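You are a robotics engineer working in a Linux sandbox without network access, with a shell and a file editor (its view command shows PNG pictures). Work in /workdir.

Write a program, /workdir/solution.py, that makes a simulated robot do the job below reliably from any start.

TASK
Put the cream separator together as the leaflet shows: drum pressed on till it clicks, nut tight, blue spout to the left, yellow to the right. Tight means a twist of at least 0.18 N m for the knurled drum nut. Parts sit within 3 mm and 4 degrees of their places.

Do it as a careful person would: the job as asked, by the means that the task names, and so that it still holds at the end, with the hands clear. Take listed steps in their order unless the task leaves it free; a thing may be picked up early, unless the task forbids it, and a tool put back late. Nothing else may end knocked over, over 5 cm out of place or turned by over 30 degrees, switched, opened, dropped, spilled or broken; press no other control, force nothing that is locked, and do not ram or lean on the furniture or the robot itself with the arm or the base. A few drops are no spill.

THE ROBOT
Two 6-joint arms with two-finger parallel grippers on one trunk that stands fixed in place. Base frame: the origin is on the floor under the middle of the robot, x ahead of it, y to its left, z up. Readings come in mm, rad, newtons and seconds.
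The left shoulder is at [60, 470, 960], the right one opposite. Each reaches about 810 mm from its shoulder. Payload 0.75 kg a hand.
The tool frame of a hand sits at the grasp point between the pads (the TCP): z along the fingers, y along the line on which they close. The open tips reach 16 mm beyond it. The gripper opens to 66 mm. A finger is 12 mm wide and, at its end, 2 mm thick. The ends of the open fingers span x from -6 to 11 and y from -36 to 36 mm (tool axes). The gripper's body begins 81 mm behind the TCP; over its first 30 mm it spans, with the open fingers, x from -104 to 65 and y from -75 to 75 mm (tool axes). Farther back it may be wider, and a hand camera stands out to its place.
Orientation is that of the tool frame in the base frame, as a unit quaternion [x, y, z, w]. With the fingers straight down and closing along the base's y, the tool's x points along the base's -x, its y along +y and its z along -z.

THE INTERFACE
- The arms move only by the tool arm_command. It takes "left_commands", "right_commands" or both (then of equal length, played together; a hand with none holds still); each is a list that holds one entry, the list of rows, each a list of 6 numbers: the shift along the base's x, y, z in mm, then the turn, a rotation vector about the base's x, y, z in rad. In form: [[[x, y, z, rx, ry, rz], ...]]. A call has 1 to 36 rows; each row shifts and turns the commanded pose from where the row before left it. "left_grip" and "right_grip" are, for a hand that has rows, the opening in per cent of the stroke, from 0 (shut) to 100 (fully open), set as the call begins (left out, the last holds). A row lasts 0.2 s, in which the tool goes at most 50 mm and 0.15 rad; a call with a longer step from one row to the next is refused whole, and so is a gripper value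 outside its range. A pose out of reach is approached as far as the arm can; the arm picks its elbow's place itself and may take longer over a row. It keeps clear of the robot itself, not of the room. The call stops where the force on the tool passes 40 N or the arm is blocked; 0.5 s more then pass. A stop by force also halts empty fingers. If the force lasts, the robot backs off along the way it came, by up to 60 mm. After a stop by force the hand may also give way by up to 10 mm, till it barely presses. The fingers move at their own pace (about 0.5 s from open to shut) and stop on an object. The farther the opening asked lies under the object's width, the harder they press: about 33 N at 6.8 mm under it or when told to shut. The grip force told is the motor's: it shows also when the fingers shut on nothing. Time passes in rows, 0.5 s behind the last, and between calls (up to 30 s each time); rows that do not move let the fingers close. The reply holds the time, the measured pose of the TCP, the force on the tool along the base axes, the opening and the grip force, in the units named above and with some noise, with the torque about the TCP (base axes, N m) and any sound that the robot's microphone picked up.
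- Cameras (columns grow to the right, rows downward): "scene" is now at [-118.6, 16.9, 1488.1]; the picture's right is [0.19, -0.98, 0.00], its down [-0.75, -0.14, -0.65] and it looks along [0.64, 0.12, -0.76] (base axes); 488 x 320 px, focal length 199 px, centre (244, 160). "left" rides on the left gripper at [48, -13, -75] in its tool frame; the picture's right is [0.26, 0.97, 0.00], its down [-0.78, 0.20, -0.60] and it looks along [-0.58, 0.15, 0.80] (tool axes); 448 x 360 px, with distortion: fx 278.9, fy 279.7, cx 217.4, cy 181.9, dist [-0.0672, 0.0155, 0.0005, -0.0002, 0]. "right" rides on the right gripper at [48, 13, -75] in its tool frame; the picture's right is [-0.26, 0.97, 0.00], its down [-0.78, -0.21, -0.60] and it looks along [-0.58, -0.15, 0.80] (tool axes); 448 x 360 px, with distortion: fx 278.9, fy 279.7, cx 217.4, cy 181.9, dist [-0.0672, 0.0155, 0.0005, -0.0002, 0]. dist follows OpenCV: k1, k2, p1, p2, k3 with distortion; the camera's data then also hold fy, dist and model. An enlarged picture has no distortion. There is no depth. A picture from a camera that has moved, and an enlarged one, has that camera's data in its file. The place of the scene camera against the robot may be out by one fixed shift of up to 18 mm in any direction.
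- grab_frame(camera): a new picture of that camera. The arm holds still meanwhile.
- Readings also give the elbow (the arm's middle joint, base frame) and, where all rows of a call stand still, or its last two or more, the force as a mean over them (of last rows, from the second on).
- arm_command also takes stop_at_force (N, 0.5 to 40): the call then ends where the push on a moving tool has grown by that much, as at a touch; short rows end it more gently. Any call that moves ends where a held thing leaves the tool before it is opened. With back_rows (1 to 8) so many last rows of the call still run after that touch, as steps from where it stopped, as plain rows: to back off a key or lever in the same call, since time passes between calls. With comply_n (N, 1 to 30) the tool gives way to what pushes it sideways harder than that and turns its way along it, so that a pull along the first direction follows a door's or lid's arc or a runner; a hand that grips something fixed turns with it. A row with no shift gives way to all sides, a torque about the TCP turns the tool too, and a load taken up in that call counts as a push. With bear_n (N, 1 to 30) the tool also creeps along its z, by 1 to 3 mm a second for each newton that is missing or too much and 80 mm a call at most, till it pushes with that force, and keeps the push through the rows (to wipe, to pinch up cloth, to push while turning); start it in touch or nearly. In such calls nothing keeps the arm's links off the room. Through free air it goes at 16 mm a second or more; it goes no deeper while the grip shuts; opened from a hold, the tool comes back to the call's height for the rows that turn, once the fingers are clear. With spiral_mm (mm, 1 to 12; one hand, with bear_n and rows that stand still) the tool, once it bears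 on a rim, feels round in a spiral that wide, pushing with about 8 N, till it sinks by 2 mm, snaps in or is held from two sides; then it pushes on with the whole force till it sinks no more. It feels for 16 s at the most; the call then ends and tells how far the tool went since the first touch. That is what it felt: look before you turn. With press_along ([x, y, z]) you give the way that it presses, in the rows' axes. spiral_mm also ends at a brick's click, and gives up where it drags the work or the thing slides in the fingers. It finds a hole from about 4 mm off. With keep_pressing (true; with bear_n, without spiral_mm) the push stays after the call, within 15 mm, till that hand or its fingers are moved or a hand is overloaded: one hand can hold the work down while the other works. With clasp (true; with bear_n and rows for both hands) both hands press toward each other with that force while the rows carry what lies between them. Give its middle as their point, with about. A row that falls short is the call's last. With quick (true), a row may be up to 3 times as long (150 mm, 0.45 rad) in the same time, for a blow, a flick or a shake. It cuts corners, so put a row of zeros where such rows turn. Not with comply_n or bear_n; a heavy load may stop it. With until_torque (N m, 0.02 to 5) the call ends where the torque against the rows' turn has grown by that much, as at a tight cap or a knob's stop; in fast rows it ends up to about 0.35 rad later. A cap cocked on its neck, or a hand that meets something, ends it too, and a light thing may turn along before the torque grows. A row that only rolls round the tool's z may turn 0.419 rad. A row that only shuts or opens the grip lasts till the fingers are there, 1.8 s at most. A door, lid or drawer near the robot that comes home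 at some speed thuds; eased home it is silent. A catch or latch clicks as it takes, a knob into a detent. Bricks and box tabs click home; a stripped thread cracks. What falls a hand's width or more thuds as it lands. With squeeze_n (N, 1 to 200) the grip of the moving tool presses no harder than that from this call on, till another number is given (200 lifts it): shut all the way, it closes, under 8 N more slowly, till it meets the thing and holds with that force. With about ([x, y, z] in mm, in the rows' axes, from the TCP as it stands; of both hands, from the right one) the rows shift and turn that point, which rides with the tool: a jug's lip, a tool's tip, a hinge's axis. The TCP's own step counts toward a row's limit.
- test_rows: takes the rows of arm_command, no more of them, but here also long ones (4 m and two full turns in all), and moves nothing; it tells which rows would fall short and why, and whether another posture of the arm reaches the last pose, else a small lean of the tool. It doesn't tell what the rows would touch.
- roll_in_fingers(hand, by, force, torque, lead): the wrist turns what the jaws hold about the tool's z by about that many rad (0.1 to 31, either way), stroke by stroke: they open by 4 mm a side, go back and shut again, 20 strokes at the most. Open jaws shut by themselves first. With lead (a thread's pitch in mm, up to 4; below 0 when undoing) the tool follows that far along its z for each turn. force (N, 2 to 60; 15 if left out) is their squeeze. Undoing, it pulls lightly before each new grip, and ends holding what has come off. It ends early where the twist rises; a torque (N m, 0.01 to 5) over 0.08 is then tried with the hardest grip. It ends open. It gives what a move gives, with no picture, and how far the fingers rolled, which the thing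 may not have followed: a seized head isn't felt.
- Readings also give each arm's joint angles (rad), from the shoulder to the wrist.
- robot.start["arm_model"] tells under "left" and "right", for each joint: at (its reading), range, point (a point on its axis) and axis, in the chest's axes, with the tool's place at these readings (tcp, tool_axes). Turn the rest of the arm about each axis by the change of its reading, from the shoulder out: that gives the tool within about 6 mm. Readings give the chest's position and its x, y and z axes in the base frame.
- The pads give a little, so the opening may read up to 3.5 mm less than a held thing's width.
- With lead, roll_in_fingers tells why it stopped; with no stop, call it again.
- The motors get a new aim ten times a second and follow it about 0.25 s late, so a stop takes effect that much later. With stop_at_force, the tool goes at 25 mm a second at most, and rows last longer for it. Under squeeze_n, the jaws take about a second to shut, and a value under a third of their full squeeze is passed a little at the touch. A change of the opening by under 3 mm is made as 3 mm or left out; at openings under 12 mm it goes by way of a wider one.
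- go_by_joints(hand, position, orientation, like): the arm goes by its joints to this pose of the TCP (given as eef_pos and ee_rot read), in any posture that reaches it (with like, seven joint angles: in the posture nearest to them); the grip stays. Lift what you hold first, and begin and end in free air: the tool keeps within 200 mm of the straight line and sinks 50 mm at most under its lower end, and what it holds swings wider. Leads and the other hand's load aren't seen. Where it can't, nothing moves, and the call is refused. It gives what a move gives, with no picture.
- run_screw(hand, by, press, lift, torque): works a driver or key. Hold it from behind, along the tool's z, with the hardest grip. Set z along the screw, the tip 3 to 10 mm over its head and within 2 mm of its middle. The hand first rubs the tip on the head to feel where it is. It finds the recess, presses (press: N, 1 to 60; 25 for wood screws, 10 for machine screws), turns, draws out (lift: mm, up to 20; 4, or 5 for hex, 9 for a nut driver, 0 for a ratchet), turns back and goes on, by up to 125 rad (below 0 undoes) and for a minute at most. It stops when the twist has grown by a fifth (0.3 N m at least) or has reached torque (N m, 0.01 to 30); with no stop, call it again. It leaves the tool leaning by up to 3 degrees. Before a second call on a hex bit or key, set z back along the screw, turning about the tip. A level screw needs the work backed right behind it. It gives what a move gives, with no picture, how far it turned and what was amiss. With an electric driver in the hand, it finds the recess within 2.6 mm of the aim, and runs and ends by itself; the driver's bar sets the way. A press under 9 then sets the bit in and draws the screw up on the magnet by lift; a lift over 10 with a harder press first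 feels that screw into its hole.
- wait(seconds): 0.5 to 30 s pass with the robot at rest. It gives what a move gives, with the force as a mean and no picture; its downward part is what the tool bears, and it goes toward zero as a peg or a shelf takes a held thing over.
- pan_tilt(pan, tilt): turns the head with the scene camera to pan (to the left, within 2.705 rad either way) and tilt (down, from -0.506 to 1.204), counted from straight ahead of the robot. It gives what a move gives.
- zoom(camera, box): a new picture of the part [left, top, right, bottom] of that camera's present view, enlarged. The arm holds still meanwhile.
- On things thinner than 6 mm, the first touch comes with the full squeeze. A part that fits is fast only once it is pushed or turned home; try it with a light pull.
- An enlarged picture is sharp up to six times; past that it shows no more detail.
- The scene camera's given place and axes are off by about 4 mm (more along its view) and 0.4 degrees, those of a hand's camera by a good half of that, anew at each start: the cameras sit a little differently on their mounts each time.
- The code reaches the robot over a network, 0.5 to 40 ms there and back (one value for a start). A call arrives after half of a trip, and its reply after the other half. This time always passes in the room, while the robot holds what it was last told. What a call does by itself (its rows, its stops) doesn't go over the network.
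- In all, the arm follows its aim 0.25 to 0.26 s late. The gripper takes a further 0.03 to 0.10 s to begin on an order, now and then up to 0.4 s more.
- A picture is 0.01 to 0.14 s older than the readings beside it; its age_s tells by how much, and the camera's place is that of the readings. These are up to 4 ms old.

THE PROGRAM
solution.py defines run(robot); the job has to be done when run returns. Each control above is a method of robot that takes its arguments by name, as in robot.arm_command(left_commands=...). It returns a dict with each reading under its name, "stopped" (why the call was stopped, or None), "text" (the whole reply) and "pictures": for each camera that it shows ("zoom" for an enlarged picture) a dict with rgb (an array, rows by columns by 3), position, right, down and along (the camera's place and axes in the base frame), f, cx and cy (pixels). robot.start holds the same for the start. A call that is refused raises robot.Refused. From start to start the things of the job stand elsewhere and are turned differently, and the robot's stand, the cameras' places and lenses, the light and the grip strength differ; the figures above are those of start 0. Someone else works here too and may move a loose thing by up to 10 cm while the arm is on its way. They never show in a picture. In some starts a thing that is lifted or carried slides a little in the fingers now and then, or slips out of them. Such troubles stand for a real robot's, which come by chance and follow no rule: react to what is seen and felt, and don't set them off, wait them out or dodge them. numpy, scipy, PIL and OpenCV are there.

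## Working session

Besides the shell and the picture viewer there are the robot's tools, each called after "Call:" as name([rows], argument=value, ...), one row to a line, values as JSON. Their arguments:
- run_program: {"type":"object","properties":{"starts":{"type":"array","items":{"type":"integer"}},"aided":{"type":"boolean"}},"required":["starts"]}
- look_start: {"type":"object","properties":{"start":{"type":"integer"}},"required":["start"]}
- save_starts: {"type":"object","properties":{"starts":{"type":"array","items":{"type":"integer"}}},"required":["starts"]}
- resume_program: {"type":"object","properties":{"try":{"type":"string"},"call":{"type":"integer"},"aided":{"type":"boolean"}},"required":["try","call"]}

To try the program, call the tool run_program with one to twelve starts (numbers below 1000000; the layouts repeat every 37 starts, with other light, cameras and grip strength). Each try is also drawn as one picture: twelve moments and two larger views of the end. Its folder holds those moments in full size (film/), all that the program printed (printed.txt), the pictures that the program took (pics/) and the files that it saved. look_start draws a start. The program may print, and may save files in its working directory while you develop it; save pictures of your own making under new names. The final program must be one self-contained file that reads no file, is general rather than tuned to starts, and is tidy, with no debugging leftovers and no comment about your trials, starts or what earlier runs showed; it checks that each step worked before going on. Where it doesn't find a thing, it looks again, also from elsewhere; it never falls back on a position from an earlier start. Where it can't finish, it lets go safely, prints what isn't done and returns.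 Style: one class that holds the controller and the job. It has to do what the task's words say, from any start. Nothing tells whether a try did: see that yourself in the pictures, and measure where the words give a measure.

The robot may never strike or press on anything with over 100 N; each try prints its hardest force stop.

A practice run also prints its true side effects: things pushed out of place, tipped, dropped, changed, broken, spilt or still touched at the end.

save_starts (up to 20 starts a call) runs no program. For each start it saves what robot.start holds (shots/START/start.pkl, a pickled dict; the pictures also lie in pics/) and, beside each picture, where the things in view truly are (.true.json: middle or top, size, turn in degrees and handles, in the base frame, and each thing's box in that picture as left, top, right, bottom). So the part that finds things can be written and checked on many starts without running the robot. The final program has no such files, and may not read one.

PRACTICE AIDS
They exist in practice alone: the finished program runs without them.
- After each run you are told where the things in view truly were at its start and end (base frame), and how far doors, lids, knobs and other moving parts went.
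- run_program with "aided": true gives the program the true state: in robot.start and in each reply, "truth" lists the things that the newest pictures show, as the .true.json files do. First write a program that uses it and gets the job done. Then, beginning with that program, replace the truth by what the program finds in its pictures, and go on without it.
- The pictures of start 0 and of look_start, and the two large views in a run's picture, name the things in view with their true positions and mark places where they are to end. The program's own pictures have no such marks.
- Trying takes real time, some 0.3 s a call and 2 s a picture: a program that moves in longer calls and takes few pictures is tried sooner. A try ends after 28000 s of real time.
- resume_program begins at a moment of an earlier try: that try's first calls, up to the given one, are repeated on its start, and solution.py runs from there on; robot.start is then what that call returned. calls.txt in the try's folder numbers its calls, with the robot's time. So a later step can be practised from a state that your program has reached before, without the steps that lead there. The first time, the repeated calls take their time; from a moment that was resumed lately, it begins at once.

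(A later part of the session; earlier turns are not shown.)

```bash
cd /workdir && sed -n 1,62p src/c_pictures.py && cat src/f_fit.py src/g_find.py
```

```text
# ---------------------------------------------------------------- pictures

def picture(camera, shot):
    """A camera's picture with its lens data and a field that holds the direction of its edges."""
    given = frame(shot["position"], Rotation.from_matrix(
        np.c_[shot["right"], shot["down"], shot["along"]]).as_rotvec())
    rgb = np.ascontiguousarray(shot["rgb"][..., :3])
    tones = np.sqrt(rgb.astype(np.float32) / 255 + 0.02)
    tones = cv2.GaussianBlur(2 * tones - tones.mean(2, keepdims=True), (0, 0), 0.8)
    smooth = cv2.GaussianBlur(tones, (0, 0), 0.6)
    slope = (cv2.Sobel(smooth, -1, 1, 0) + 1j * cv2.Sobel(smooth, -1, 0, 1)) / 8
    field = (slope ** 2).sum(2)
    power, across = abs(field), np.angle(field) / 2
    rows, columns = np.indices(power.shape, np.float32)
    noise = np.sqrt(np.median(power[power > 0])) if power.any() else 1.0
    for side in (1, -1):
        field *= power >= cv2.remap(power, columns + side * np.cos(across), rows + side * np.sin(across),
                                    cv2.INTER_LINEAR)
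    return Record(camera=camera, given=given, rgb=rgb, tones=tones, noise=noise, blurred={},
                  field=(field / (power + (4 * noise) ** 2)).astype(np.complex64),
                  size=np.array(power.shape[::-1]), bend=shot.get("dist", (0, 0))[:2],
                  focal=np.array([shot["f"], shot.get("fy", shot["f"])]),
                  centre=np.array([shot["cx"], shot["cy"]]) - 0.5)


def project(pic, points):
    flat = points[..., :2] / np.maximum(points[..., 2:], 1)
    square = np.minimum((flat ** 2).sum(-1, keepdims=True), 2)
    return flat * (1 + pic.bend[0] * square + pic.bend[1] * square ** 2) * pic.focal + pic.centre


def in_picture(pic, points):
    pixels = project(pic, points)
    return (points[:, 2] > 25) & ((pixels > 3) & (pixels < pic.size - 4)).all(1)


def trace(pic, camera, points, tangents):
    """Pixels of outline points, the outline's normals there, and the pixels' rate per mm of shift."""
    local = moved(inv(camera), points)
    pixels = project(pic, local)
    rates = np.stack([project(pic, local + 0.01 * axis) - pixels for axis in camera[:3, :3]], -1) / 0.01
    along = unit((rates @ tangents[..., None])[..., 0])
    return pixels, along[:, ::-1] * (1, -1), rates


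def agreement(pic, pixels, normals, blur):
    """How well edges run along outlines, summed over their points; pixels is points x 2 x trials."""
    if blur not in pic.blurred:
        pairs = pic.field.view(np.float32).reshape(pic.field.shape + (2,))
        field = (cv2.GaussianBlur(pairs, (0, 0), blur) * np.float32(2.5 * blur)).view(np.complex64)[..., 0]
        field[[0, -1]] = field[:, [0, -1]] = 0
        pic.blurred[blur] = (field / np.maximum(abs(field), 1)).ravel()
    columns, rows = ((pixels[:, k] + 0.5).astype(np.int32).clip(0, pic.size[k] - 1) for k in (0, 1))
    wanted = ((normals[:, 0] - 1j * normals[:, 1]) ** 2).astype(np.complex64)
    return (wanted @ pic.blurred[blur][rows * pic.size[0] + columns]).real


def nearest_edges(pic, pixels, normals, reach):
    """The distance along each normal to the likeliest edge, and how clear that edge is."""
    offsets = np.arange(-int(reach) - 2, int(reach) + 2.01, 0.5)
    line = pixels[:, None] + offsets[:, None] * normals[:, None]
    aside = 1.5 * normals[:, None, ::-1] * (1, -1)
    # ------------------------------------------------------------ fitting shapes to pictures

    def sensitivity(self, pose_of, keys, state):
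        """How a pose shifts and turns in the room with each entry of the state."""
        rates, back = np.zeros((6, len(state))), inv(pose_of(state))
        for key in keys:
            for i in range(self.slot[key].start, self.slot[key].stop):
                change = pose_of(state + 1e-6 * (np.arange(len(state)) == i)) @ back - np.eye(4)
                rates[:, i] = change[(0, 1, 2, 2, 0, 1), (3, 3, 3, 1, 2, 0)] / 1e-6
        return rates

    def views(self, pics, names, state):
        """One record for each body in each picture: its visible outline and what moves it there."""
        def arm(hand):
            return [(hand, kind) for kind in ARM_ERRORS] if hand in SIDE else []

        found, part_rates = [], {}
        for pic in pics:
            camera, obstacles = self.camera(pic, state), self.obstacles(pic, state)
            camera_rates = self.sensitivity(lambda s: self.camera(pic, s), arm(pic.camera) or ["scene"], state)
            for name, body in ((name, body) for name in names for body in SHAPES[name]):
                pose = self.pose(name, state)
                points, tangents = visible_outline(pic, camera, [body], pose, obstacles)
                if len(points) < 8:
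                    continue
                if name not in part_rates:
                    keys = [name] + arm(self.held.get(name)) + ["motor"] * (name in self.seated)
                    part_rates[name] = self.sensitivity(lambda s: self.pose(name, s), keys, state)
                scale = pic.focal[0] / np.median(norm(moved(pose, points) - camera[:3, 3], axis=1))
                found.append(Record(pic=pic, name=name, body=body, points=points, tangents=tangents, scale=scale,
                                    rates=part_rates[name] - camera_rates, quality=0.0))
        return found

    def traced(self, view, state):
        """A view's pixels and normals, and the pixels' rates with the part's shift and turn."""
        pose = self.pose(view.name, state)
        points = moved(pose, view.points)
        pixels, normals, rates = trace(view.pic, self.camera(view.pic, state), points,
                                       view.tangents @ pose[:3, :3].T)
        return pixels, normals, np.concatenate([rates, np.cross(points[:, None], rates)], -1)

    def search(self, views, state):
        """Samples the state within its uncertainty for the one whose outlines lie best on edges."""
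        values, vectors = np.linalg.eigh(self.cov)
        root = vectors * np.sqrt(values.clip(0))
        every, parts = 1 + sum(len(view.points) for view in views) // 300, []
        for view in views:
            pixels, normals, rates = (array[::every] for array in self.traced(view, state))
            parts.append((view.pic, pixels, normals, rates @ (view.rates @ root)))
        across = np.vstack([(normals[..., None] * rates).sum(1) for _, _, normals, rates in parts])
        _, sway, ways = np.linalg.svd(across / np.sqrt(len(across)), full_matrices=False)
        if sway[0] < 1.5:
            return state
        ways, sway = ways[sway > 0.4][:10], sway[sway > 0.4][:10]
        blur = 2 ** int(np.clip(np.log2(sway[0] / 2.5), 1, 3))
        trials = self.random.normal(size=(int(np.clip(300 * np.prod(np.maximum(sway / blur, 1)), 600, 12000)),
                                          len(sway))) * 1.2
        while True:
            trials = trials.astype(np.float32)
            score = sum(agreement(pic, (rates @ ways.T).astype(np.float32) @ trials.T
                                  + pixels[..., None].astype(np.float32), normals, max(blur, 1.2))
                        for pic, pixels, normals, rates in parts) / len(across) - 0.004 * (trials ** 2).sum(1)
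            best = trials[np.argsort(-score)[:25]]
            if blur < 1:
                return state + root @ ways.T @ best[0]
            spread = np.minimum(0.6 * blur / sway, 0.6)
            trials = np.vstack([best] + [best + spread * self.random.normal(size=best.shape) for _ in range(30)])
            blur /= 1.7

    def refine(self, views, state):
        """Pulls the outlines on to the nearest edges; gives the new state and what was learnt."""
        size = len(state)
        for reach in (3.5, 2.5, 2.0):
            rows = []
            for view in views:
                pixels, normals, rates = self.traced(view, state)
                coarse = max(1.0, 0.4 * view.scale)
                gaps, clear = nearest_edges(view.pic, pixels, normals, reach * coarse)
                rows.append((view, (normals[..., None] * rates).sum(1), gaps, clear, coarse))
            start = state
            for _ in range(3):
                information, pull = np.zeros((size, size)), np.zeros(size)
                for view, rates, gaps, clear, coarse in rows:
                    rest = (gaps - rates @ (view.rates @ (state - start))) / coarse
                    view.quality = np.mean((clear > 0) * np.exp(-rest ** 2))
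                    weights = (clear / (1 + (rest / (0.3 * reach)) ** 2) ** 2 * min(1, 30 / len(gaps))
                               / (0.3 ** 2 + (0.2 * view.scale) ** 2))
                    own = rates.T @ (rates * weights[:, None])
                    information += view.rates.T @ own @ view.rates
                    pull += view.rates.T @ (rates.T @ (weights * gaps) + own @ (view.rates @ (start - self.state)))
                state = self.state + np.linalg.solve(np.eye(size) + self.cov @ information, self.cov @ pull)
        return state, information

    def fit(self, pics, names):
        """Updates the belief from the parts that match their pictures; gives all the views."""
        views = self.views(pics, names, self.state)
        if not views:
            return views
        state = self.search(views, self.state)
        if state is not self.state:
            views = self.views(pics, names, state)
        state, information = self.refine(views, state)
        good = [view for view in views if view.quality > MATCHED]
        if good:
            if len(good) < len(views):
                state, information = self.refine(good, state)
            cov = np.linalg.solve(np.eye(len(state)) + self.cov @ information, self.cov)
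            self.state, self.cov = state, (cov + cov.T) / 2
        return views

    # ------------------------------------------------------------ finding things

    def ground(self, points, doubt=0.0):
        """The height of the board or the table under the points; within a doubt of the edge, the table's."""
        if "board" not in self.anchor:
            return np.full(points.shape[:-1], TABLE + BOARD_THICKNESS)
        on_board = (abs(points[..., :2] - self.pose("board")[:2, 3]) < BOARD_HALF - doubt).all(-1)
        return TABLE + BOARD_THICKNESS * on_board

    def resting(self, name, spot, attitude):
        """The pose of a part with its middle over a spot, lowered on to the ground."""
        pose = frame((*(spot[:2] - moved(attitude, SHAPES[name][0].centre)[:2]), 0)) @ attitude
        points = moved(pose, SPARSE[name])
        return raised(pose, self.ground(spot) - moved(pose, SKINS[name])[:, 2].min()
                      if np.ptp(self.ground(points)) == 0 else (self.ground(points) - points[:, 2]).max())

    def colour(self, pic, name, state):
        camera = self.camera(pic, state)
        points = moved(self.pose(name, state), DENSE[name][:600])
        points = points + unit(camera[:3, 3] - points)
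        points = points[in_picture(pic, moved(inv(camera), points))]
        points = points[unhidden(points, camera[:3, 3], self.obstacles(pic, state))]
        if len(points) < 5:
            return None
        columns, rows = project(pic, moved(inv(camera), points)).round().astype(int).T
        red, green, blue = np.log(pic.rgb[rows, columns].mean(0) + 1)
        return np.array([(red + green + blue) / 3, red - blue, green - (red + blue) / 2])

    def colour_match(self, pic, name, state):
        colour, board = (self.colour(pic, key, state) if key in self.anchor else None for key in (name, "board"))
        if colour is None or board is None:
            return 1.0
        return 1 / (1 + norm((colour - board - COLOURS[name]) / (0.7, 0.45, 0.18)) ** 4)

    def unexplained(self, pic):
        """The picture without the edges of the things that are known already."""
        to_camera, covered = inv(self.camera(pic)), np.zeros(pic.field.shape, np.uint8)
        bodies = [(body, self.pose(name)) for name in self.anchor if name != "board" for body in SHAPES[name]]
        for hand in SIDE:
            bodies += self.arm_bodies(hand)[:2 if hand == pic.camera else None]
        for body, pose in bodies:
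            points = moved(to_camera @ pose, body.skin[::len(body.skin) // 1500 + 1])
            points = points[(points[:, 2] > 25) & (abs(points[:, :2]).max(1) < 1.3 * points[:, 2])]
            if len(points):
                cv2.fillConvexPoly(covered, cv2.convexHull(project(pic, points).round().astype(np.int32)), 1)
        field = pic.field * (cv2.dilate(covered, np.ones((5, 5))) == 0)
        return Record(**{**vars(pic), "field": field, "blurred": {}})

    def proposals(self, pic, name, attitudes, low, high):
        """The likeliest resting poses of a part within a rectangle, best first."""
        pic, camera, found = self.unexplained(pic), self.camera(pic), []
        bodies = SHAPES[name][:1] if name.endswith("spout") else SHAPES[name]
        counts = np.ceil((high - low) / 160).astype(int)
        cell = (high - low) / counts
        offsets = np.stack(np.meshgrid(*(np.arange(-c / 2, c / 2, 4) for c in cell), [0]), -1).reshape(-1, 3)
        for index, attitude in itertools.product(np.ndindex(*counts), attitudes):
            spot = np.r_[low + (np.array(index) + 0.5) * cell, 0]
            pose = frame(spot - moved(attitude, bodies[0].centre)) @ attitude
            pose = raised(pose, self.ground(spot) - moved(pose, SPARSE[name])[:, 2].min())
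            points, tangents = visible_outline(pic, camera, bodies, pose, as_obstacles(bodies, pose), 7)
            if len(points) < 8:
                continue
            points = moved(pose, points)
            normals = trace(pic, camera, points, tangents @ pose[:3, :3].T)[1]
            shifts = offsets + np.outer(self.ground(spot + offsets) - self.ground(spot), UP)
            local = (moved(inv(camera), points).astype(np.float32)[:, None]
                     + (shifts @ camera[:3, :3]).astype(np.float32))
            scores = agreement(pic, project(pic, local).transpose(0, 2, 1), normals, 2.5) / (len(points) + 10)
            for _ in range(2):
                best = scores.argmax()
                found.append((scores[best], spot + offsets[best], attitude))
                scores[norm(offsets - offsets[best], axis=1) < 25] = -1
        chosen = []
        for _, spot, attitude in sorted(found, key=lambda entry: -entry[0]):
            if len(chosen) < 10 and all(norm(spot - other) > 15 or abs(attitude - turned).max() > 0.5
                                        for other, turned in chosen):
                chosen.append((spot, attitude))
        return chosen

    def spout_turn(self, pics, name, pose):
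        """The turn of a spout about its axis that lays its tube where the pictures show one."""
        def score(turn):
            trial, total, count = pose @ turn, 0.0, 10
            for pic, camera in zip(pics, cameras):
                points, tangents = visible_outline(pic, camera, SHAPES[name][1:], trial,
                                                   as_obstacles(SHAPES[name], trial), 3)
                pixels, normals, _ = trace(pic, camera, moved(trial, points), tangents @ trial[:3, :3].T)
                total, count = total + agreement(pic, pixels[..., None], normals, 2.5)[0], count + len(points)
            return total / count

        cameras = [self.camera(pic) for pic in pics]
        return max(about(2, np.radians(np.arange(0, 360, 2))), key=score)

    def guesses(self, pic, name, spot, attitude):
        """Poses near a proposal with their spreads: on the board, on the table, and across the board's edge."""
        pose = self.resting(name, spot, attitude)
        spin = 0.0 if name in ROUND and abs(attitude[2, 2]) > 0.99 else 0.1
        if name.endswith("spout"):
            pose = pose @ self.spout_turn([pic], name, pose)
        if abs(attitude[2, 2]) < 0.99 and name in SEATS:
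            return [(pose, (5, 5, 4, 0.15, 0.15, 0.1))]
        level = raised(pose, self.ground(spot) - moved(pose, SKINS[name])[:, 2].min())
        flat = (5, 5, 0.3, 0.003, 0.003, spin)
        if name not in SEATS:
            return [(level, flat)]
        heights = moved(attitude, SKINS[name])[:, 2]
        foot = norm(SKINS[name][heights < heights.min() + 1, :2], axis=1).max()
        ray, found = moved(level, SHAPES[name][0].centre) - self.camera(pic)[:3, 3], []
        for floor in (TABLE, TABLE + BOARD_THICKNESS):
            shift = ray / ray[2] * (floor - self.ground(spot))
            away = (spot + shift - self.pose("board")[:3, 3])[:2]
            beyond = abs(away) - BOARD_HALF
            if beyond.max() > foot - 3 if floor == TABLE else beyond.max() < 3:
                found.append((frame(shift) @ level, flat))
        if -10 < beyond.max() < foot + 10 and foot > BOARD_THICKNESS:
            outward = np.r_[np.sign(away) * (beyond == beyond.max()), 0]
            slope = np.arctan(BOARD_THICKNESS / (foot + max(beyond.max(), 0)))
            tipped = frame(turn=slope * np.cross(UP, outward)) @ frame(turn=untwist(pose)[3:])
            found.append((self.resting(name, spot, tipped), (5, 5, 2, 0.08, 0.08, spin)))
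        return found

    def find(self, name, pics, ways, low, high):
        """Searches a rectangle for a part in groups of attitudes; the first picture proposes, all judge."""
        self.forget(name)
        best, most = None, 0.0
        for spot, attitude in [entry for way in ways for entry in self.proposals(pics[0], name, way, low, high)]:
            for pose, spread in self.guesses(pics[0], name, spot, attitude):
                self.assume(name, pose, spread)
                views = self.views(pics, [name], self.state)
                if views:
                    state = self.search(views, self.state)
                    views = self.views(pics, [name], state)
                if views:
                    state, _ = self.refine(views, state)
                    count = sum(len(view.points) for view in views)
                    quality = (sum(view.quality * len(view.points) for view in views) / count
                               * self.colour_match(pics[0], name, state))
                    evidence, points = (quality - 0.35) * np.sqrt(count), moved(self.pose(name, state), DENSE[name])
                    sunk = (self.ground(points, 2.5) - points[:, 2]).max() > 6.5
                    if quality > 0.45 and evidence > max(most, 1.0) and not sunk:
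                        best, most = (self.pose(name, state), spread), evidence
                self.forget(name)
        if best:
            self.assume(name, best[0], np.array(best[1]) * 0.6)
            self.fit(pics, [name])
        return most
```

```bash
cd /workdir && cat src/h_motion.py src/i_plan.py
```

```text
    # ------------------------------------------------------------ moving

    def command_for(self, hand, q, sense=0.0, push=0.0):
        """The pose to command so that the soft joints, moving in a sense, rest at q and push down."""
        links = link_frames(q)
        weight, effort = weight_torques(links), joint_torques(links, links[5][:3, 3], -push * UP)
        play = JOINT_PLAY + (0, 0.001 * abs(weight[1]), 0, 0, 0, 0)
        sense = np.clip(sense + effort / 0.1, -1, 1)
        return frame(SHOULDERS[hand]) @ link_frames(q + JOINT_GIVE * (effort - weight) + play * sense)[5]

    def send(self, hand, poses, **options):
        """Plays commanded poses as rows; tells whether they all ran."""
        rows = []
        for pose in poses:
            step = np.r_[(pose - self.aim[hand])[:3, 3], untwist(pose @ inv(self.aim[hand]))[3:]]
            count = int(max(norm(step[:3]) / 48, norm(step[3:]) / 0.145)) + 1
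            rows += [(step / count).tolist()] * count
            self.aim[hand] = pose
        for first in range(0, len(rows), 36):
            self.read(self.robot.arm_command(**{hand + "_commands": [rows[first:first + 36]]}, **options))
            if self.now["stopped"] or "out of reach" in self.now["text"]:
                for halted in SIDE if self.now["stopped"] else [hand]:
                    self.aim[halted], self.trim[halted] = self.command_for(halted, self.q[halted]), np.zeros(6)
                return False
        return True

    def drive(self, hand, path, speed=30.0, push=0.0, learn=True, **options):
        """Follows joint angles from where the arm is, at so many mm a row, easing in and out."""
        fine = [self.q[hand]]
        for q in path:
            fine += list(np.linspace(fine[-1], q, int(abs(q - fine[-1]).max() / 0.05) + 2)[1:])
        tools = [link_frames(q)[5] for q in fine]
        steps = np.array([untwist(inv(a) @ b) for a, b in zip(tools, tools[1:])])
        way = np.r_[0, np.cumsum(np.maximum(norm(steps[:, :3], axis=1) / speed, norm(steps[:, 3:], axis=1) / 0.11))]
        count = int(way[-1]) + (3 if way[-1] > 1.5 else 2)
        pace = np.minimum(np.minimum(np.arange(count), np.arange(count)[::-1]) + 1, 3)
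        marks = np.cumsum(pace) / pace.sum() * way[-1]
        poses, last, sense = [], fine[0], np.zeros(6)
        for q in np.stack([np.interp(marks, way, column) for column in np.transpose(fine)], 1):
            sense = np.clip(sense + (q - last) / (0.001, 0.001, 0.002, 0.003, 0.003, 0.004), -1, 1)
            poses.append(self.command_for(hand, q + self.trim[hand], sense, push))
            last = q
        done = self.send(hand, poses, **options)
        if done and learn:
            self.trim[hand] += 0.3 * np.clip(fine[-1] - self.q[hand], -0.012, 0.012)
        return done

    def grip(self, hand, opening, **options):
        self.opening[hand] = opening
        self.send(hand, [self.aim[hand]] * 3, **{hand + "_grip": min(100 * opening / STROKE, 100)}, **options)
        return self.now[hand + "_gripper_width"]

    def line(self, hand, start, end):
        """Joint angles along a straight move of the tool, or None if it leaves the joints' ranges."""
        step = untwist(inv(start) @ end)
        shares = np.linspace(0, 1, int(norm(step[:3]) / 8 + norm(step[3:]) / 0.1) + 2)[1:]
        path = self.solve(hand, np.array([start @ twist(share * step) for share in shares]))
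        return list(path) if within_range(path, 0.08).all() else None

    def slide(self, hand, tool, speed=12.0, **options):
        """Moves the tool straight to a pose."""
        path = self.line(hand, self.tool(hand), tool)
        return path is not None and self.drive(hand, path, speed, **options)

    def settle(self, hand, tool, sideways=0.8, upright=2.0):
        """Corrects until the tool is at a pose, within so many mm; tells whether it got near."""
        def miss():
            now = self.tool(hand)
            return norm(np.r_[(now - tool)[:3, 3] / (sideways, sideways, upright), untwist(inv(tool) @ now)[3:] / 0.02])

        for tolerance in (1, 1, 1, 1.2, 1.4, 1.7):
            if miss() < tolerance or not self.slide(hand, tool):
                break
        return miss() < 3

    # ------------------------------------------------------------ keeping clear

    def terrain(self, hand=None, without=None, extra=()):
        """Height maps of all that stands in a hand's way, with a narrow and a wide margin."""
        spots = MAP_CORNER + MAP_CELL * (np.indices(MAP_SHAPE).transpose(1, 2, 0) + 0.5)
        heights = np.where(spots[..., 0] < TRUNK_FRONT, TRUNK_TOP, self.ground(spots)).astype(np.float32)
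        clouds = [moved(self.pose(name), SKINS[name]) for name in self.anchor
                  if name not in (without, "board") and self.held.get(name, "") != hand]
        if hand:
            clouds += [moved(pose, body.skin) + shift for body, pose in self.arm_bodies(OTHER[hand])
                       for shift in ((8, 8, 8), (8, -8, 8), (-8, 8, 8), (-8, -8, 8))]
        points = np.vstack(clouds + list(extra))
        np.maximum.at(heights, map_cells(points), points[:, 2].astype(np.float32))
        return Record(narrow=cv2.dilate(heights, np.ones((3, 3))) + 1.0,
                      wide=cv2.dilate(heights, cv2.getStructuringElement(cv2.MORPH_ELLIPSE, (15, 15))) + 12.0)

    def hand_points(self, hand, width):
        """Points on a hand in tool axes, with the part that it holds."""
        finger = FINGER.skin + (0, width / 2, 0)
        palm = [body.skin + 3 * unit(body.skin - body.centre) for body in PALM + [CAMERA_CASE[hand]]]
        return np.vstack([finger, finger * (1, -1, 1)] + palm)

    def clearance(self, hand, q, points, heights):
        """How far the given points of the tool and the forearm stay above a height map."""
        links = self.links(hand, q)
        points = np.vstack([moved(links[5], points), moved(links[2], ARM_LINK.skin)])
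        return (points[:, 2] - heights[map_cells(points)]).min()

    def route(self, hand, goal, opening):
        """A clear path to the joint angles: straight, or by way of raised ends."""
        terrain = self.terrain(hand)
        points = np.vstack([self.hand_points(hand, opening)] + [
            moved(inv(self.tool(hand)) @ self.pose(name), SPARSE[name]) for name in self.held
            if self.held[name] == hand])

        def exits(q):
            tool = self.links(hand, q)[5]
            homeward = unit(np.r_[SHOULDERS[hand][:2] - tool[:2, 3], 0])
            floor = min(0, self.clearance(hand, q, points, terrain.narrow)) - 0.5
            for rise, back in ((0, 0), (25, 0), (50, 0), (50, 40), (90, 0), (90, 50), (90, 110), (140, 0),
                               (140, 70), (140, 150), (200, 0), (200, 100), (200, 200), (270, 120), (30, 100)):
                path = self.line(hand, tool, frame(rise * UP + back * homeward) @ tool)
                if (path is not None and self.clearance(hand, path[-1], points, terrain.wide) > 0
                        and all(self.clearance(hand, p, points, terrain.narrow) > floor for p in path)):
                    yield rise + back, path

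        def free(a, b):
            return all(self.clearance(hand, q, points, terrain.wide) > 0
                       for q in np.linspace(a, b, int((abs(b - a) @ (60, 50, 35, 20, 20, 12))) + 2))

        pairs = sorted(itertools.product(exits(self.q[hand]), exits(goal)), key=lambda pair: pair[0][0] + pair[1][0])
        for detour in ([], [PARKED[hand] * (0, 1, 1, 1, 1, 1) + (goal[0], 0, 0, 0, 0, 0)], [PARKED[hand]]):
            for (_, out), (_, back) in pairs:
                stops = [out[-1], *detour, back[-1]]
                if all(free(a, b) for a, b in zip(stops, stops[1:])):
                    return out + detour + back[::-1] + [goal]
        return None

    def travel(self, hand, goal, opening=None):
        """Takes a hand to the joint angles through free air; an empty one changes its opening there."""
        width = self.now[hand + "_gripper_width"]
        path = self.route(hand, goal, width if opening is None else opening)
        if path is None:
            return False
        if opening is not None and abs(opening - width) > 2:
            self.grip(hand, opening)
        return self.drive(hand, path)

    def park(self, hand):
        return abs(self.q[hand] - PARKED[hand]).max() < 0.1 or self.travel(hand, PARKED[hand])

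    # ------------------------------------------------------------ planning

    def seat(self, name):
        """A part's place: on the axis of the part which takes it or, if it has play, halfway to the motor's."""
        guide = GUIDES[name] if GUIDES.get(name) in self.seated else "motor"
        middle = (self.pose(guide if name in TIGHT_FITS else "motor") + self.pose(guide))[:2, 3] / 2
        return frame((*middle, self.pose("motor")[2, 3] + SEATS[name]), (0, 0, HEADINGS.get(name, 0) + self.facing))

    def rest(self, name):
        """Where a part comes to rest when it is set on: the nut stays at the top of its thread."""
        return raised(self.seat(name), THREAD * (name == "nut"))

    def goals(self, name):
        """The poses in which a part may be set on the separator, with what speaks against each."""
        seat = self.rest(name)
        if name == "stopper":
            return [(seat @ turn, 0 if i % 18 == 0 else 12) for i, turn in enumerate(TURNS)]
        return [(seat, 0), (raised(seat, FLOAT_DROP), 5)] if name == "float" else [(seat, 0)]

    def stages(self, name, terrain):
        """Poses on free parts of the board where a part can be put down to be taken anew."""
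        attitudes = TURNS[:1] if name in ROUND else TURNS[::3]
        if name == "stopper":
            attitudes = [*TURNS[:18:2], *(attitudes @ LYING[0])]
        elif lean(self.pose(name)) > 0.8:
            attitudes = [*attitudes, *(TURNS[::3] @ frame(turn=untwist(self.pose(name))[3:]))]
        board, found = self.pose("board")[:3, 3], []
        for x, y in itertools.product(np.arange(-140, 70, 25), np.arange(-330, 331, 30)):
            for attitude in attitudes:
                shift = board + (x, y, -moved(attitude, DENSE[name])[:, 2].min())
                points = moved(attitude, SPARSE[name][:400]) + shift
                foot = points[points[:, 2] < board[2] + 3]
                if ((abs(foot - board)[:, :2] < BOARD_HALF + (15 if name in WIDE else -8)).all()
                        and terrain.wide[map_cells(points)].max() < board[2] + 13):
                    found.append(frame(shift) @ attitude)
        found.sort(key=lambda pose: pose[0, 3] + 0.4 * abs(pose[1, 3]))
        toppled = name == "stopper" and lean(self.pose(name)) > 0.8
        return [(found[i], 8.0 if toppled and lean(found[i]) < 0.8 else 4.0)
                for i in self.random.permutation(min(len(found), 800))[:150]]

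    @staticmethod
    def hover_height(name, pose, terrain):
        """How far a part has to rise from a pose to be free of what is under it or reaches through it."""
        points = moved(pose, np.vstack([SPARSE[name], SHAPES[name][0].centre]))
        return max(terrain.narrow[map_cells(points)].max() - points[:, 2].min(), 5) + 9

    def way_in(self, hand, tool, kind, terrain, part):
        """The pose from which the open hand can come straight to a grip on a part's points, if there is one."""
        points = self.hand_points(hand, kind.opening)
        there = moved(tool, points)
        if (there[:, 2] < terrain.narrow[map_cells(there)]).any() or touches(hand, tool, kind.opening, part):
            return None
        for upward in (0, 0.6, 3):
            away = unit(upward * UP - tool[:3, 2])
            path = self.line(hand, tool, frame(45 * away) @ tool)
            if (path is not None and within_range(path[-1])
                    and all(self.clearance(hand, q, points, terrain.narrow) > 0 for q in path)
                    and not any(touches(hand, frame(way * away) @ tool, kind.opening, part) for way in range(9, 46, 9))):
                return frame(45 * away) @ tool
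        return None

    def terminal(self, name, pose, cost, terrain, picking=False):
        """A pose of a part at one end of a move, with what speaks against each hand, kind of grip and turn there."""
        kinds = grips_of(name)
        tools = pose @ np.array([kind.ready if picking else kind.tools for kind in kinds])
        rises = (0, self.hover_height(name, pose, terrain))
        costs = np.array([sum(strain(self.solve(hand, raised(tools, rise))) for rise in rises) for hand in SIDE])
        costs += np.array([[np.inf if kind.slewed and pose[2, 2] < 0.9 else kind.cost] for kind in kinds])
        return Record(pose=pose, tools=tools, terrain=terrain, tried=set(),
                      costs=np.where(tools[..., 2, 2] > -0.05, np.inf, costs / 2 + cost))

    def plan(self, name, limit, before=(), after=(), whim=0.0):
        """A part's next move: straight to the separator if that costs under a limit, else the cheapest way.

        Points that are to be kept clear of may be given for the time before it is taken, and after.
        A whim adds chance to the costs, so that a move which failed isn't tried in the same way again.
        """
        def pooled(ends):
            costs = np.min([end.costs for end in ends], 0)
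            return costs.min(-1, keepdims=True) if name in ROUND else costs

        def leg(origin, ends):
            """The cheapest way from one end to any of some others: at both, the end and (hand, kind, turn)."""
            total = pooled([origin]) + pooled(ends)
            hand, kind, turn = np.unravel_index(total.argmin(), total.shape)
            turns = slice(None) if name in ROUND else turn
            return [(end, (hand, kind, end.costs[hand, kind].argmin() if name in ROUND else turn))
                    for end in (origin, min(ends, key=lambda end: end.costs[hand, kind, turns].min()))]

        def clear(end, grip):
            if grip not in end.tried:
                end.tried.add(grip)
                if self.way_in(hands[grip[0]], end.tools[grip[1:]], kinds[grip[1]], end.terrain,
                               moved(end.pose, DENSE[name])) is None:
                    end.costs[grip] = np.inf
            return end.costs[grip] < np.inf

        hands, kinds, later = list(SIDE), grips_of(name), self.terrain(without=name, extra=after)
        start = self.terminal(name, self.pose(name), 0, self.terrain(without=name, extra=before), True)
        start.costs += whim * self.random.random(start.costs.shape[:2] + (1,))
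        goals, stages = [self.terminal(name, *goal, later) for goal in self.goals(name)], None
        for _ in range(4000):
            here, onward = pooled([start]), pooled(goals)
            cost, via = (here + onward).min() if limit else np.inf, None
            if cost > limit and stages is None:
                stages = [self.terminal(name, *stage, later) for stage in self.stages(name, later)]
            for stage in stages or []:
                there = pooled([stage])
                total = (here + there).min() + (there + onward).min()
                if total < cost:
                    cost, via = total, stage
            if cost == np.inf:
                return None
            steps = leg(start, goals) if via is None else leg(start, [via]) + leg(via, goals)
            if all(clear(*step) for step in steps):
                (_, (hand, kind, turn)), (end, (_, _, end_turn)) = steps[:2]
                hold = kinds[kind].tools[turn]
                return Record(name=name, hand=hands[hand], kind=kinds[kind], start=start.pose, hold=hold,
                              tool=kinds[kind].ready[turn], final=via is None, cost=cost,
                              watched=via is None or name == "stopper",
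                              goal=end.tools[kind, end_turn] @ inv(hold))
        return None
```

```bash
cd /workdir && cat src/j_look.py
```

```text
    # ------------------------------------------------------------ looking

    def snap(self, camera, box=None):
        if box is None:
            return self.robot.grab_frame(camera=camera)["pictures"][camera]
        return self.robot.zoom(camera=camera, box=[int(edge) for edge in box])["pictures"]["zoom"]

    def lens(self, camera):
        """A camera's plain picture from before, moved to where the camera is now."""
        pic, mount = self.plain[camera]
        return Record(**{**vars(pic), "given": self.reading.get(camera, np.eye(4)) @ mount})

    def focus(self, camera, points):
        """A picture that is enlarged as far as the given points allow."""
        lens = self.lens(camera)
        pixels = project(lens, moved(inv(self.camera(lens)), points))
        low, high = pixels.min(0), pixels.max(0)
        share = max(((high - low + 24) / lens.size).max(), 1 / 6 if camera == "scene" else 1 / 3)
        if share > 0.8:
            return picture(camera, self.snap(camera))
        half = np.round(lens.size * share / 2)
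        middle = np.clip(np.round((low + high) / 2), half, lens.size - half)
        return picture(camera, self.snap(camera, [*(middle - half), *(middle + half)]))

    def overview(self):
        """The whole work place from the head, put together from six enlarged pictures."""
        width, height = self.lens("scene").size // 4
        tiles = [[self.snap("scene", (left, top, left + width, top + height))
                  for left in width // 2 + width * np.arange(3)] for top in (height - 10, 2 * height - 10)]
        return picture("scene", {**tiles[0][0], "rgb": np.vstack([np.hstack([tile["rgb"] for tile in row])
                                                                  for row in tiles])})

    def loosen(self, key, spread):
        self.cov[self.slot[key], self.slot[key]] += np.diag(np.square(spread))

    def loosen_turn(self, name, point, spread):
        """Allows for a part having turned about the upright through one of its points."""
        pose = twist(self.error(name)) @ self.anchor[name][1]
        way = spread * np.r_[np.cross(moved(pose, point), pose[:3, 2]), pose[:3, 2]]
        self.cov[self.slot[name], self.slot[name]] += np.outer(way, way)

    def age(self):
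        """Lets go of what was known about an arm's error in a posture that it has left."""
        for hand in SIDE:
            change, slot = norm(self.q[hand] - self.looked_from[hand]), self.slot[hand, "slack"]
            kept = np.exp(-change / 0.4)
            self.state[slot] *= kept
            self.cov[slot] *= kept
            self.cov[:, slot] *= kept
            self.loosen((hand, "slack"), np.array(ARM_ERRORS["slack"]) * np.sqrt(1.02 - kept ** 2))
            self.loosen((hand, "joints"), np.full(6, 0.001 * np.sqrt(change)))
            self.looked_from[hand] = self.q[hand]

    def match(self, pics, name):
        """Fits all known things to the pictures; gives how well each body of one of them matches, if in view."""
        self.age()
        views, qualities = self.fit(pics, [key for key in self.anchor if key != "leaflet"]), []
        for body in SHAPES[name]:
            shares = [view.quality for view in views if view.body is body for _ in view.points]
            if len(shares) > 15:
                qualities.append(np.mean(shares))
        return qualities or [0.0]

    def look(self, name, cameras, *spreads, around=None, more=()):
        """Measures a part that may have shifted, allowing for wider and wider spreads until it matches well."""
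        points = moved(self.pose(name), SPARSE[name])
        points = points if around is None else np.vstack([points, around])
        pics = [self.focus(camera, points) for camera in cameras] + list(more)
        self.age()
        state, cov, best = self.state, self.cov, None
        for spread in spreads:
            if best and name.endswith("spout") and best.qualities[-1] < MATCHED < best.qualities[0]:
                self.anchor[name] = best.anchor[0], best.anchor[1] @ self.spout_turn(pics, name, self.pose(name))
            self.state, self.cov = state, cov.copy()
            self.loosen(name, spread)
            self.loosen_turn(name, np.zeros(3), 0.1 if best and name not in ROUND else 0.0)
            qualities = self.match(pics, name)
            if best is None or np.mean(qualities) > max(np.mean(best.qualities) + 0.05, MATCHED):
                best = Record(qualities=qualities, state=self.state, cov=self.cov, anchor=self.anchor[name])
            self.state, self.cov, self.anchor[name] = best.state, best.cov, best.anchor
            if (min if spread is spreads[0] else np.mean)(best.qualities) > WELL_MATCHED:
                break
        return best.qualities[0] > MATCHED

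    def stack_pictures(self, cameras):
        """Pictures of the whole separator, whose parts may have been pushed sideways on each other."""
        riders = [name for name in self.seated if name in (*WIDE, "float", "stopper")]
        self.loosen("motor", CREPT)
        for lowest, name in enumerate(riders):
            self.loosen_turn(name, np.zeros(3), 0.0 if name in ROUND else 0.005)
            for axis in (0, 1):
                rows = [self.slot[rider].start + axis for rider in riders[lowest:]]
                self.cov[np.ix_(rows, rows)] += SHEAR ** 2
        points = np.vstack([moved(self.pose(name), SPARSE[name]) for name in ("motor", *riders)])
        return [self.focus(camera, points) for camera in cameras]

    def viewpoints(self, hand, target, distances, elevations):
        """Clear postures in which a hand's camera looks at a point, with their bearings and elevations."""
        heading = bearing(hand, frame(target))
        place, axis = map(np.array, CAMERA_MOUNT[hand])
        terrain, points, found = self.terrain(hand), self.hand_points(hand, STROKE)[::5], []
        for swing, elevation, distance in itertools.product(np.radians(np.arange(-60, 61, 15)), elevations, distances):
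            tool = tool_pointing(heading + swing, PI / 2 - elevation - np.arctan2(-axis[0], axis[2]))
            tool[:3, 3] = target - moved(tool, place + distance * unit(axis))
            q = self.solve(hand, tool)
            if strain(q) < 3 and self.clearance(hand, q, points, terrain.wide) > 15:
                found.append(Record(q=q, eye=moved(tool, place), distance=distance, swing=swing, elevation=elevation))
        return found

    def watch(self, hand, name):
        """Brings a hand to where its camera sees a part from the side, across the head's view."""
        points = moved(self.pose(name), SPARSE[name][:150])
        target, head = points.mean(0), self.camera(self.lens("scene"))[:3, 3]
        obstacles = [entry for entry in self.obstacles(self.lens(hand)) if entry[0] is not FINGER]
        foot = points[points[:, 2] < points[:, 2].min() + 20]

        def merit(view):
            seen = unhidden(foot + 3 * unit(view.eye - foot), view.eye, obstacles).mean()
            across = norm(np.cross(unit(view.eye - target), unit(head - target)))
            return 4 * min(seen, 0.4) + 2 * across - view.distance / 300 - 0.3 * strain(view.q)

        views = self.viewpoints(hand, target, (260, 320, 400), np.radians((15, 25, 35, 45)))
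        return any(self.travel(hand, view.q, STROKE) for view in sorted(views, key=merit, reverse=True)[:3])

    # ------------------------------------------------------------ taking stock

    def find_motor(self, pic):
        """Finds the motor, by which all other places are then reckoned."""
        prior = self.state.copy(), self.cov.copy()
        if not self.find("motor", [pic], [TURNS[:1]], np.array([380.0, -300]), np.array([720.0, 300])):
            return False
        motor, (self.state, self.cov) = frame((*self.pose("motor")[:2, 3], TABLE + BOARD_THICKNESS)), prior
        self.assume("motor", motor, np.zeros(6))
        self.assume("board", motor @ frame((-50, 0, 0)), (2, 2, 0, 0, 0, 0))
        self.assume("holder", motor @ frame((40, 145, 0)), (2, 2, 0, 0, 0, 0))
        self.match([pic], "motor")
        return True

    def find_loose(self, name, pics):
        """Searches the whole work place for a part in the ways that it can stand or lie."""
        middle = self.pose("board")[:2, 3]
        if name == "leaflet":
            return self.find(name, pics, [about(2, np.radians(np.arange(-24, 25, 3))) @ about(1, 0.53)],
                             middle + (220, -500), middle + (440, 200))
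        ways = [TURNS[:1]]
        if name == "stopper":
            ways = [TURNS[:18:2]] + [TURNS[::2] @ lying for lying in LYING]
        elif name in self.handled:
            ways += [TURNS[::2] @ about(0, tilt) for tilt in TIPPED.get(name, [])]
        return self.find(name, pics, ways, middle - (215, 530), middle + (310, 530))

    def search_for(self, name, overview):
        """Looks for a part with the hands' cameras, from one place after another."""
        middle = self.pose("board")[:3, 3]
        for spot, hand in itertools.product(((170, 0, 0), (0, 250, 0), (0, -250, 0), (-100, 0, 0)), SIDE):
            views = self.viewpoints(hand, middle + spot, (380, 460), np.radians((35, 45, 55)))
            view = min(views, key=lambda view: strain(view.q) - 2 * view.elevation, default=None)
            if view and self.travel(hand, view.q, STROKE):
                pic = picture(hand, self.snap(hand))
                self.match([pic], "motor")
                found = self.find_loose(name, [pic, overview])
                self.park(hand)
                if found:
                    return True
        return False

    def astray(self, overview):
        """The loose things whose places are unknown, or which the picture doesn't show there."""
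        self.age()
        views = self.fit([overview], [name for name in self.anchor if name != "leaflet"])
        return [name for name in ("motor", *BY_SIZE) if name not in self.seated and (
            name not in self.anchor or any(view.quality < 0.3 and len(view.points) > 20 for view in views
                                           if view.body is SHAPES[name][0]))]

    def take_stock(self):
        """Looks over the work place and finds anew whatever has been moved."""
        if not self.astray(self.overview()):
            return
        for hand in SIDE:
            self.park(hand)
        overview = self.overview()
        lost = self.astray(overview)
        if "motor" in lost:
            lost.remove("motor")
            self.loosen("motor", (50, 50, 0, 0, 0, 0))
            self.match([overview], "motor")
        for name in lost:
            self.forget(name)
        for name in [name for name in lost if not self.find_loose(name, [overview])]:
            self.search_for(name, overview)

    def calibrate(self, hand):
        """Learns an arm's errors from pictures of the things taken in different postures."""
        views = self.viewpoints(hand, self.pose("motor")[:3, 3] + 80 * UP, (340, 400), np.radians((30, 40, 50)))
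        for swing, elevation in ((0, 0.87), (0.6, 0.52), (-0.6, 0.52)):
            view = min(views, default=None,
                       key=lambda view: norm((view.swing - swing, view.elevation - elevation)) + view.distance / 1e3)
            if view and self.travel(hand, view.q + (0, 0, 0, 0, 0, 0.7 * swing), STROKE):
                self.match([picture(hand, self.snap(hand))], "motor")
        self.park(hand)

    def survey(self):
        """Finds the motor and the things around it, and learns the arms' errors."""
        for hand in SIDE:
            self.drive(hand, [PARKED[hand]])
        for pan, tilt in ((0.0, 0.87), (0.12, 0.8), (-0.12, 0.8)):
            self.read(self.robot.pan_tilt(pan=pan, tilt=tilt))
            pic = picture("scene", self.snap("scene"))
            self.plain["scene"] = pic, pic.given
            overview = self.overview()
            if self.find_motor(overview):
                break
        else:
            raise Stuck("the motor was not found")
        for name in ("leaflet", *BY_SIZE):
            self.find_loose(name, [overview])
        for hand in SIDE:
            self.calibrate(hand)

    def motor_heading(self):
        """How far the motor is turned from facing the robot, by the side edges of its dark label."""
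        angles, heights = np.meshgrid(np.radians(np.arange(-55, 55.1, 0.25)), np.arange(36, 67, 2.0))
        radii = np.interp(heights, *SHAPES["motor"][0].profile[2:6, ::-1].T)
        points = moved(self.pose("motor"), np.stack([-radii * np.cos(angles), -radii * np.sin(angles), heights], -1))
        pic = self.focus("scene", points[[0, -1]].reshape(-1, 3))
        pixels = project(pic, moved(inv(self.camera(pic)), points)).astype(np.float32)
        slope = np.gradient(np.median(cv2.remap(pic.tones[..., 0], pixels, None, cv2.INTER_LINEAR), 0))
        first, last = angles[0, slope.argmin()], angles[0, slope.argmax()]
        return (first + last) / 2 if abs(last - first - LABEL_WIDTH) < 0.06 else 0.0
```

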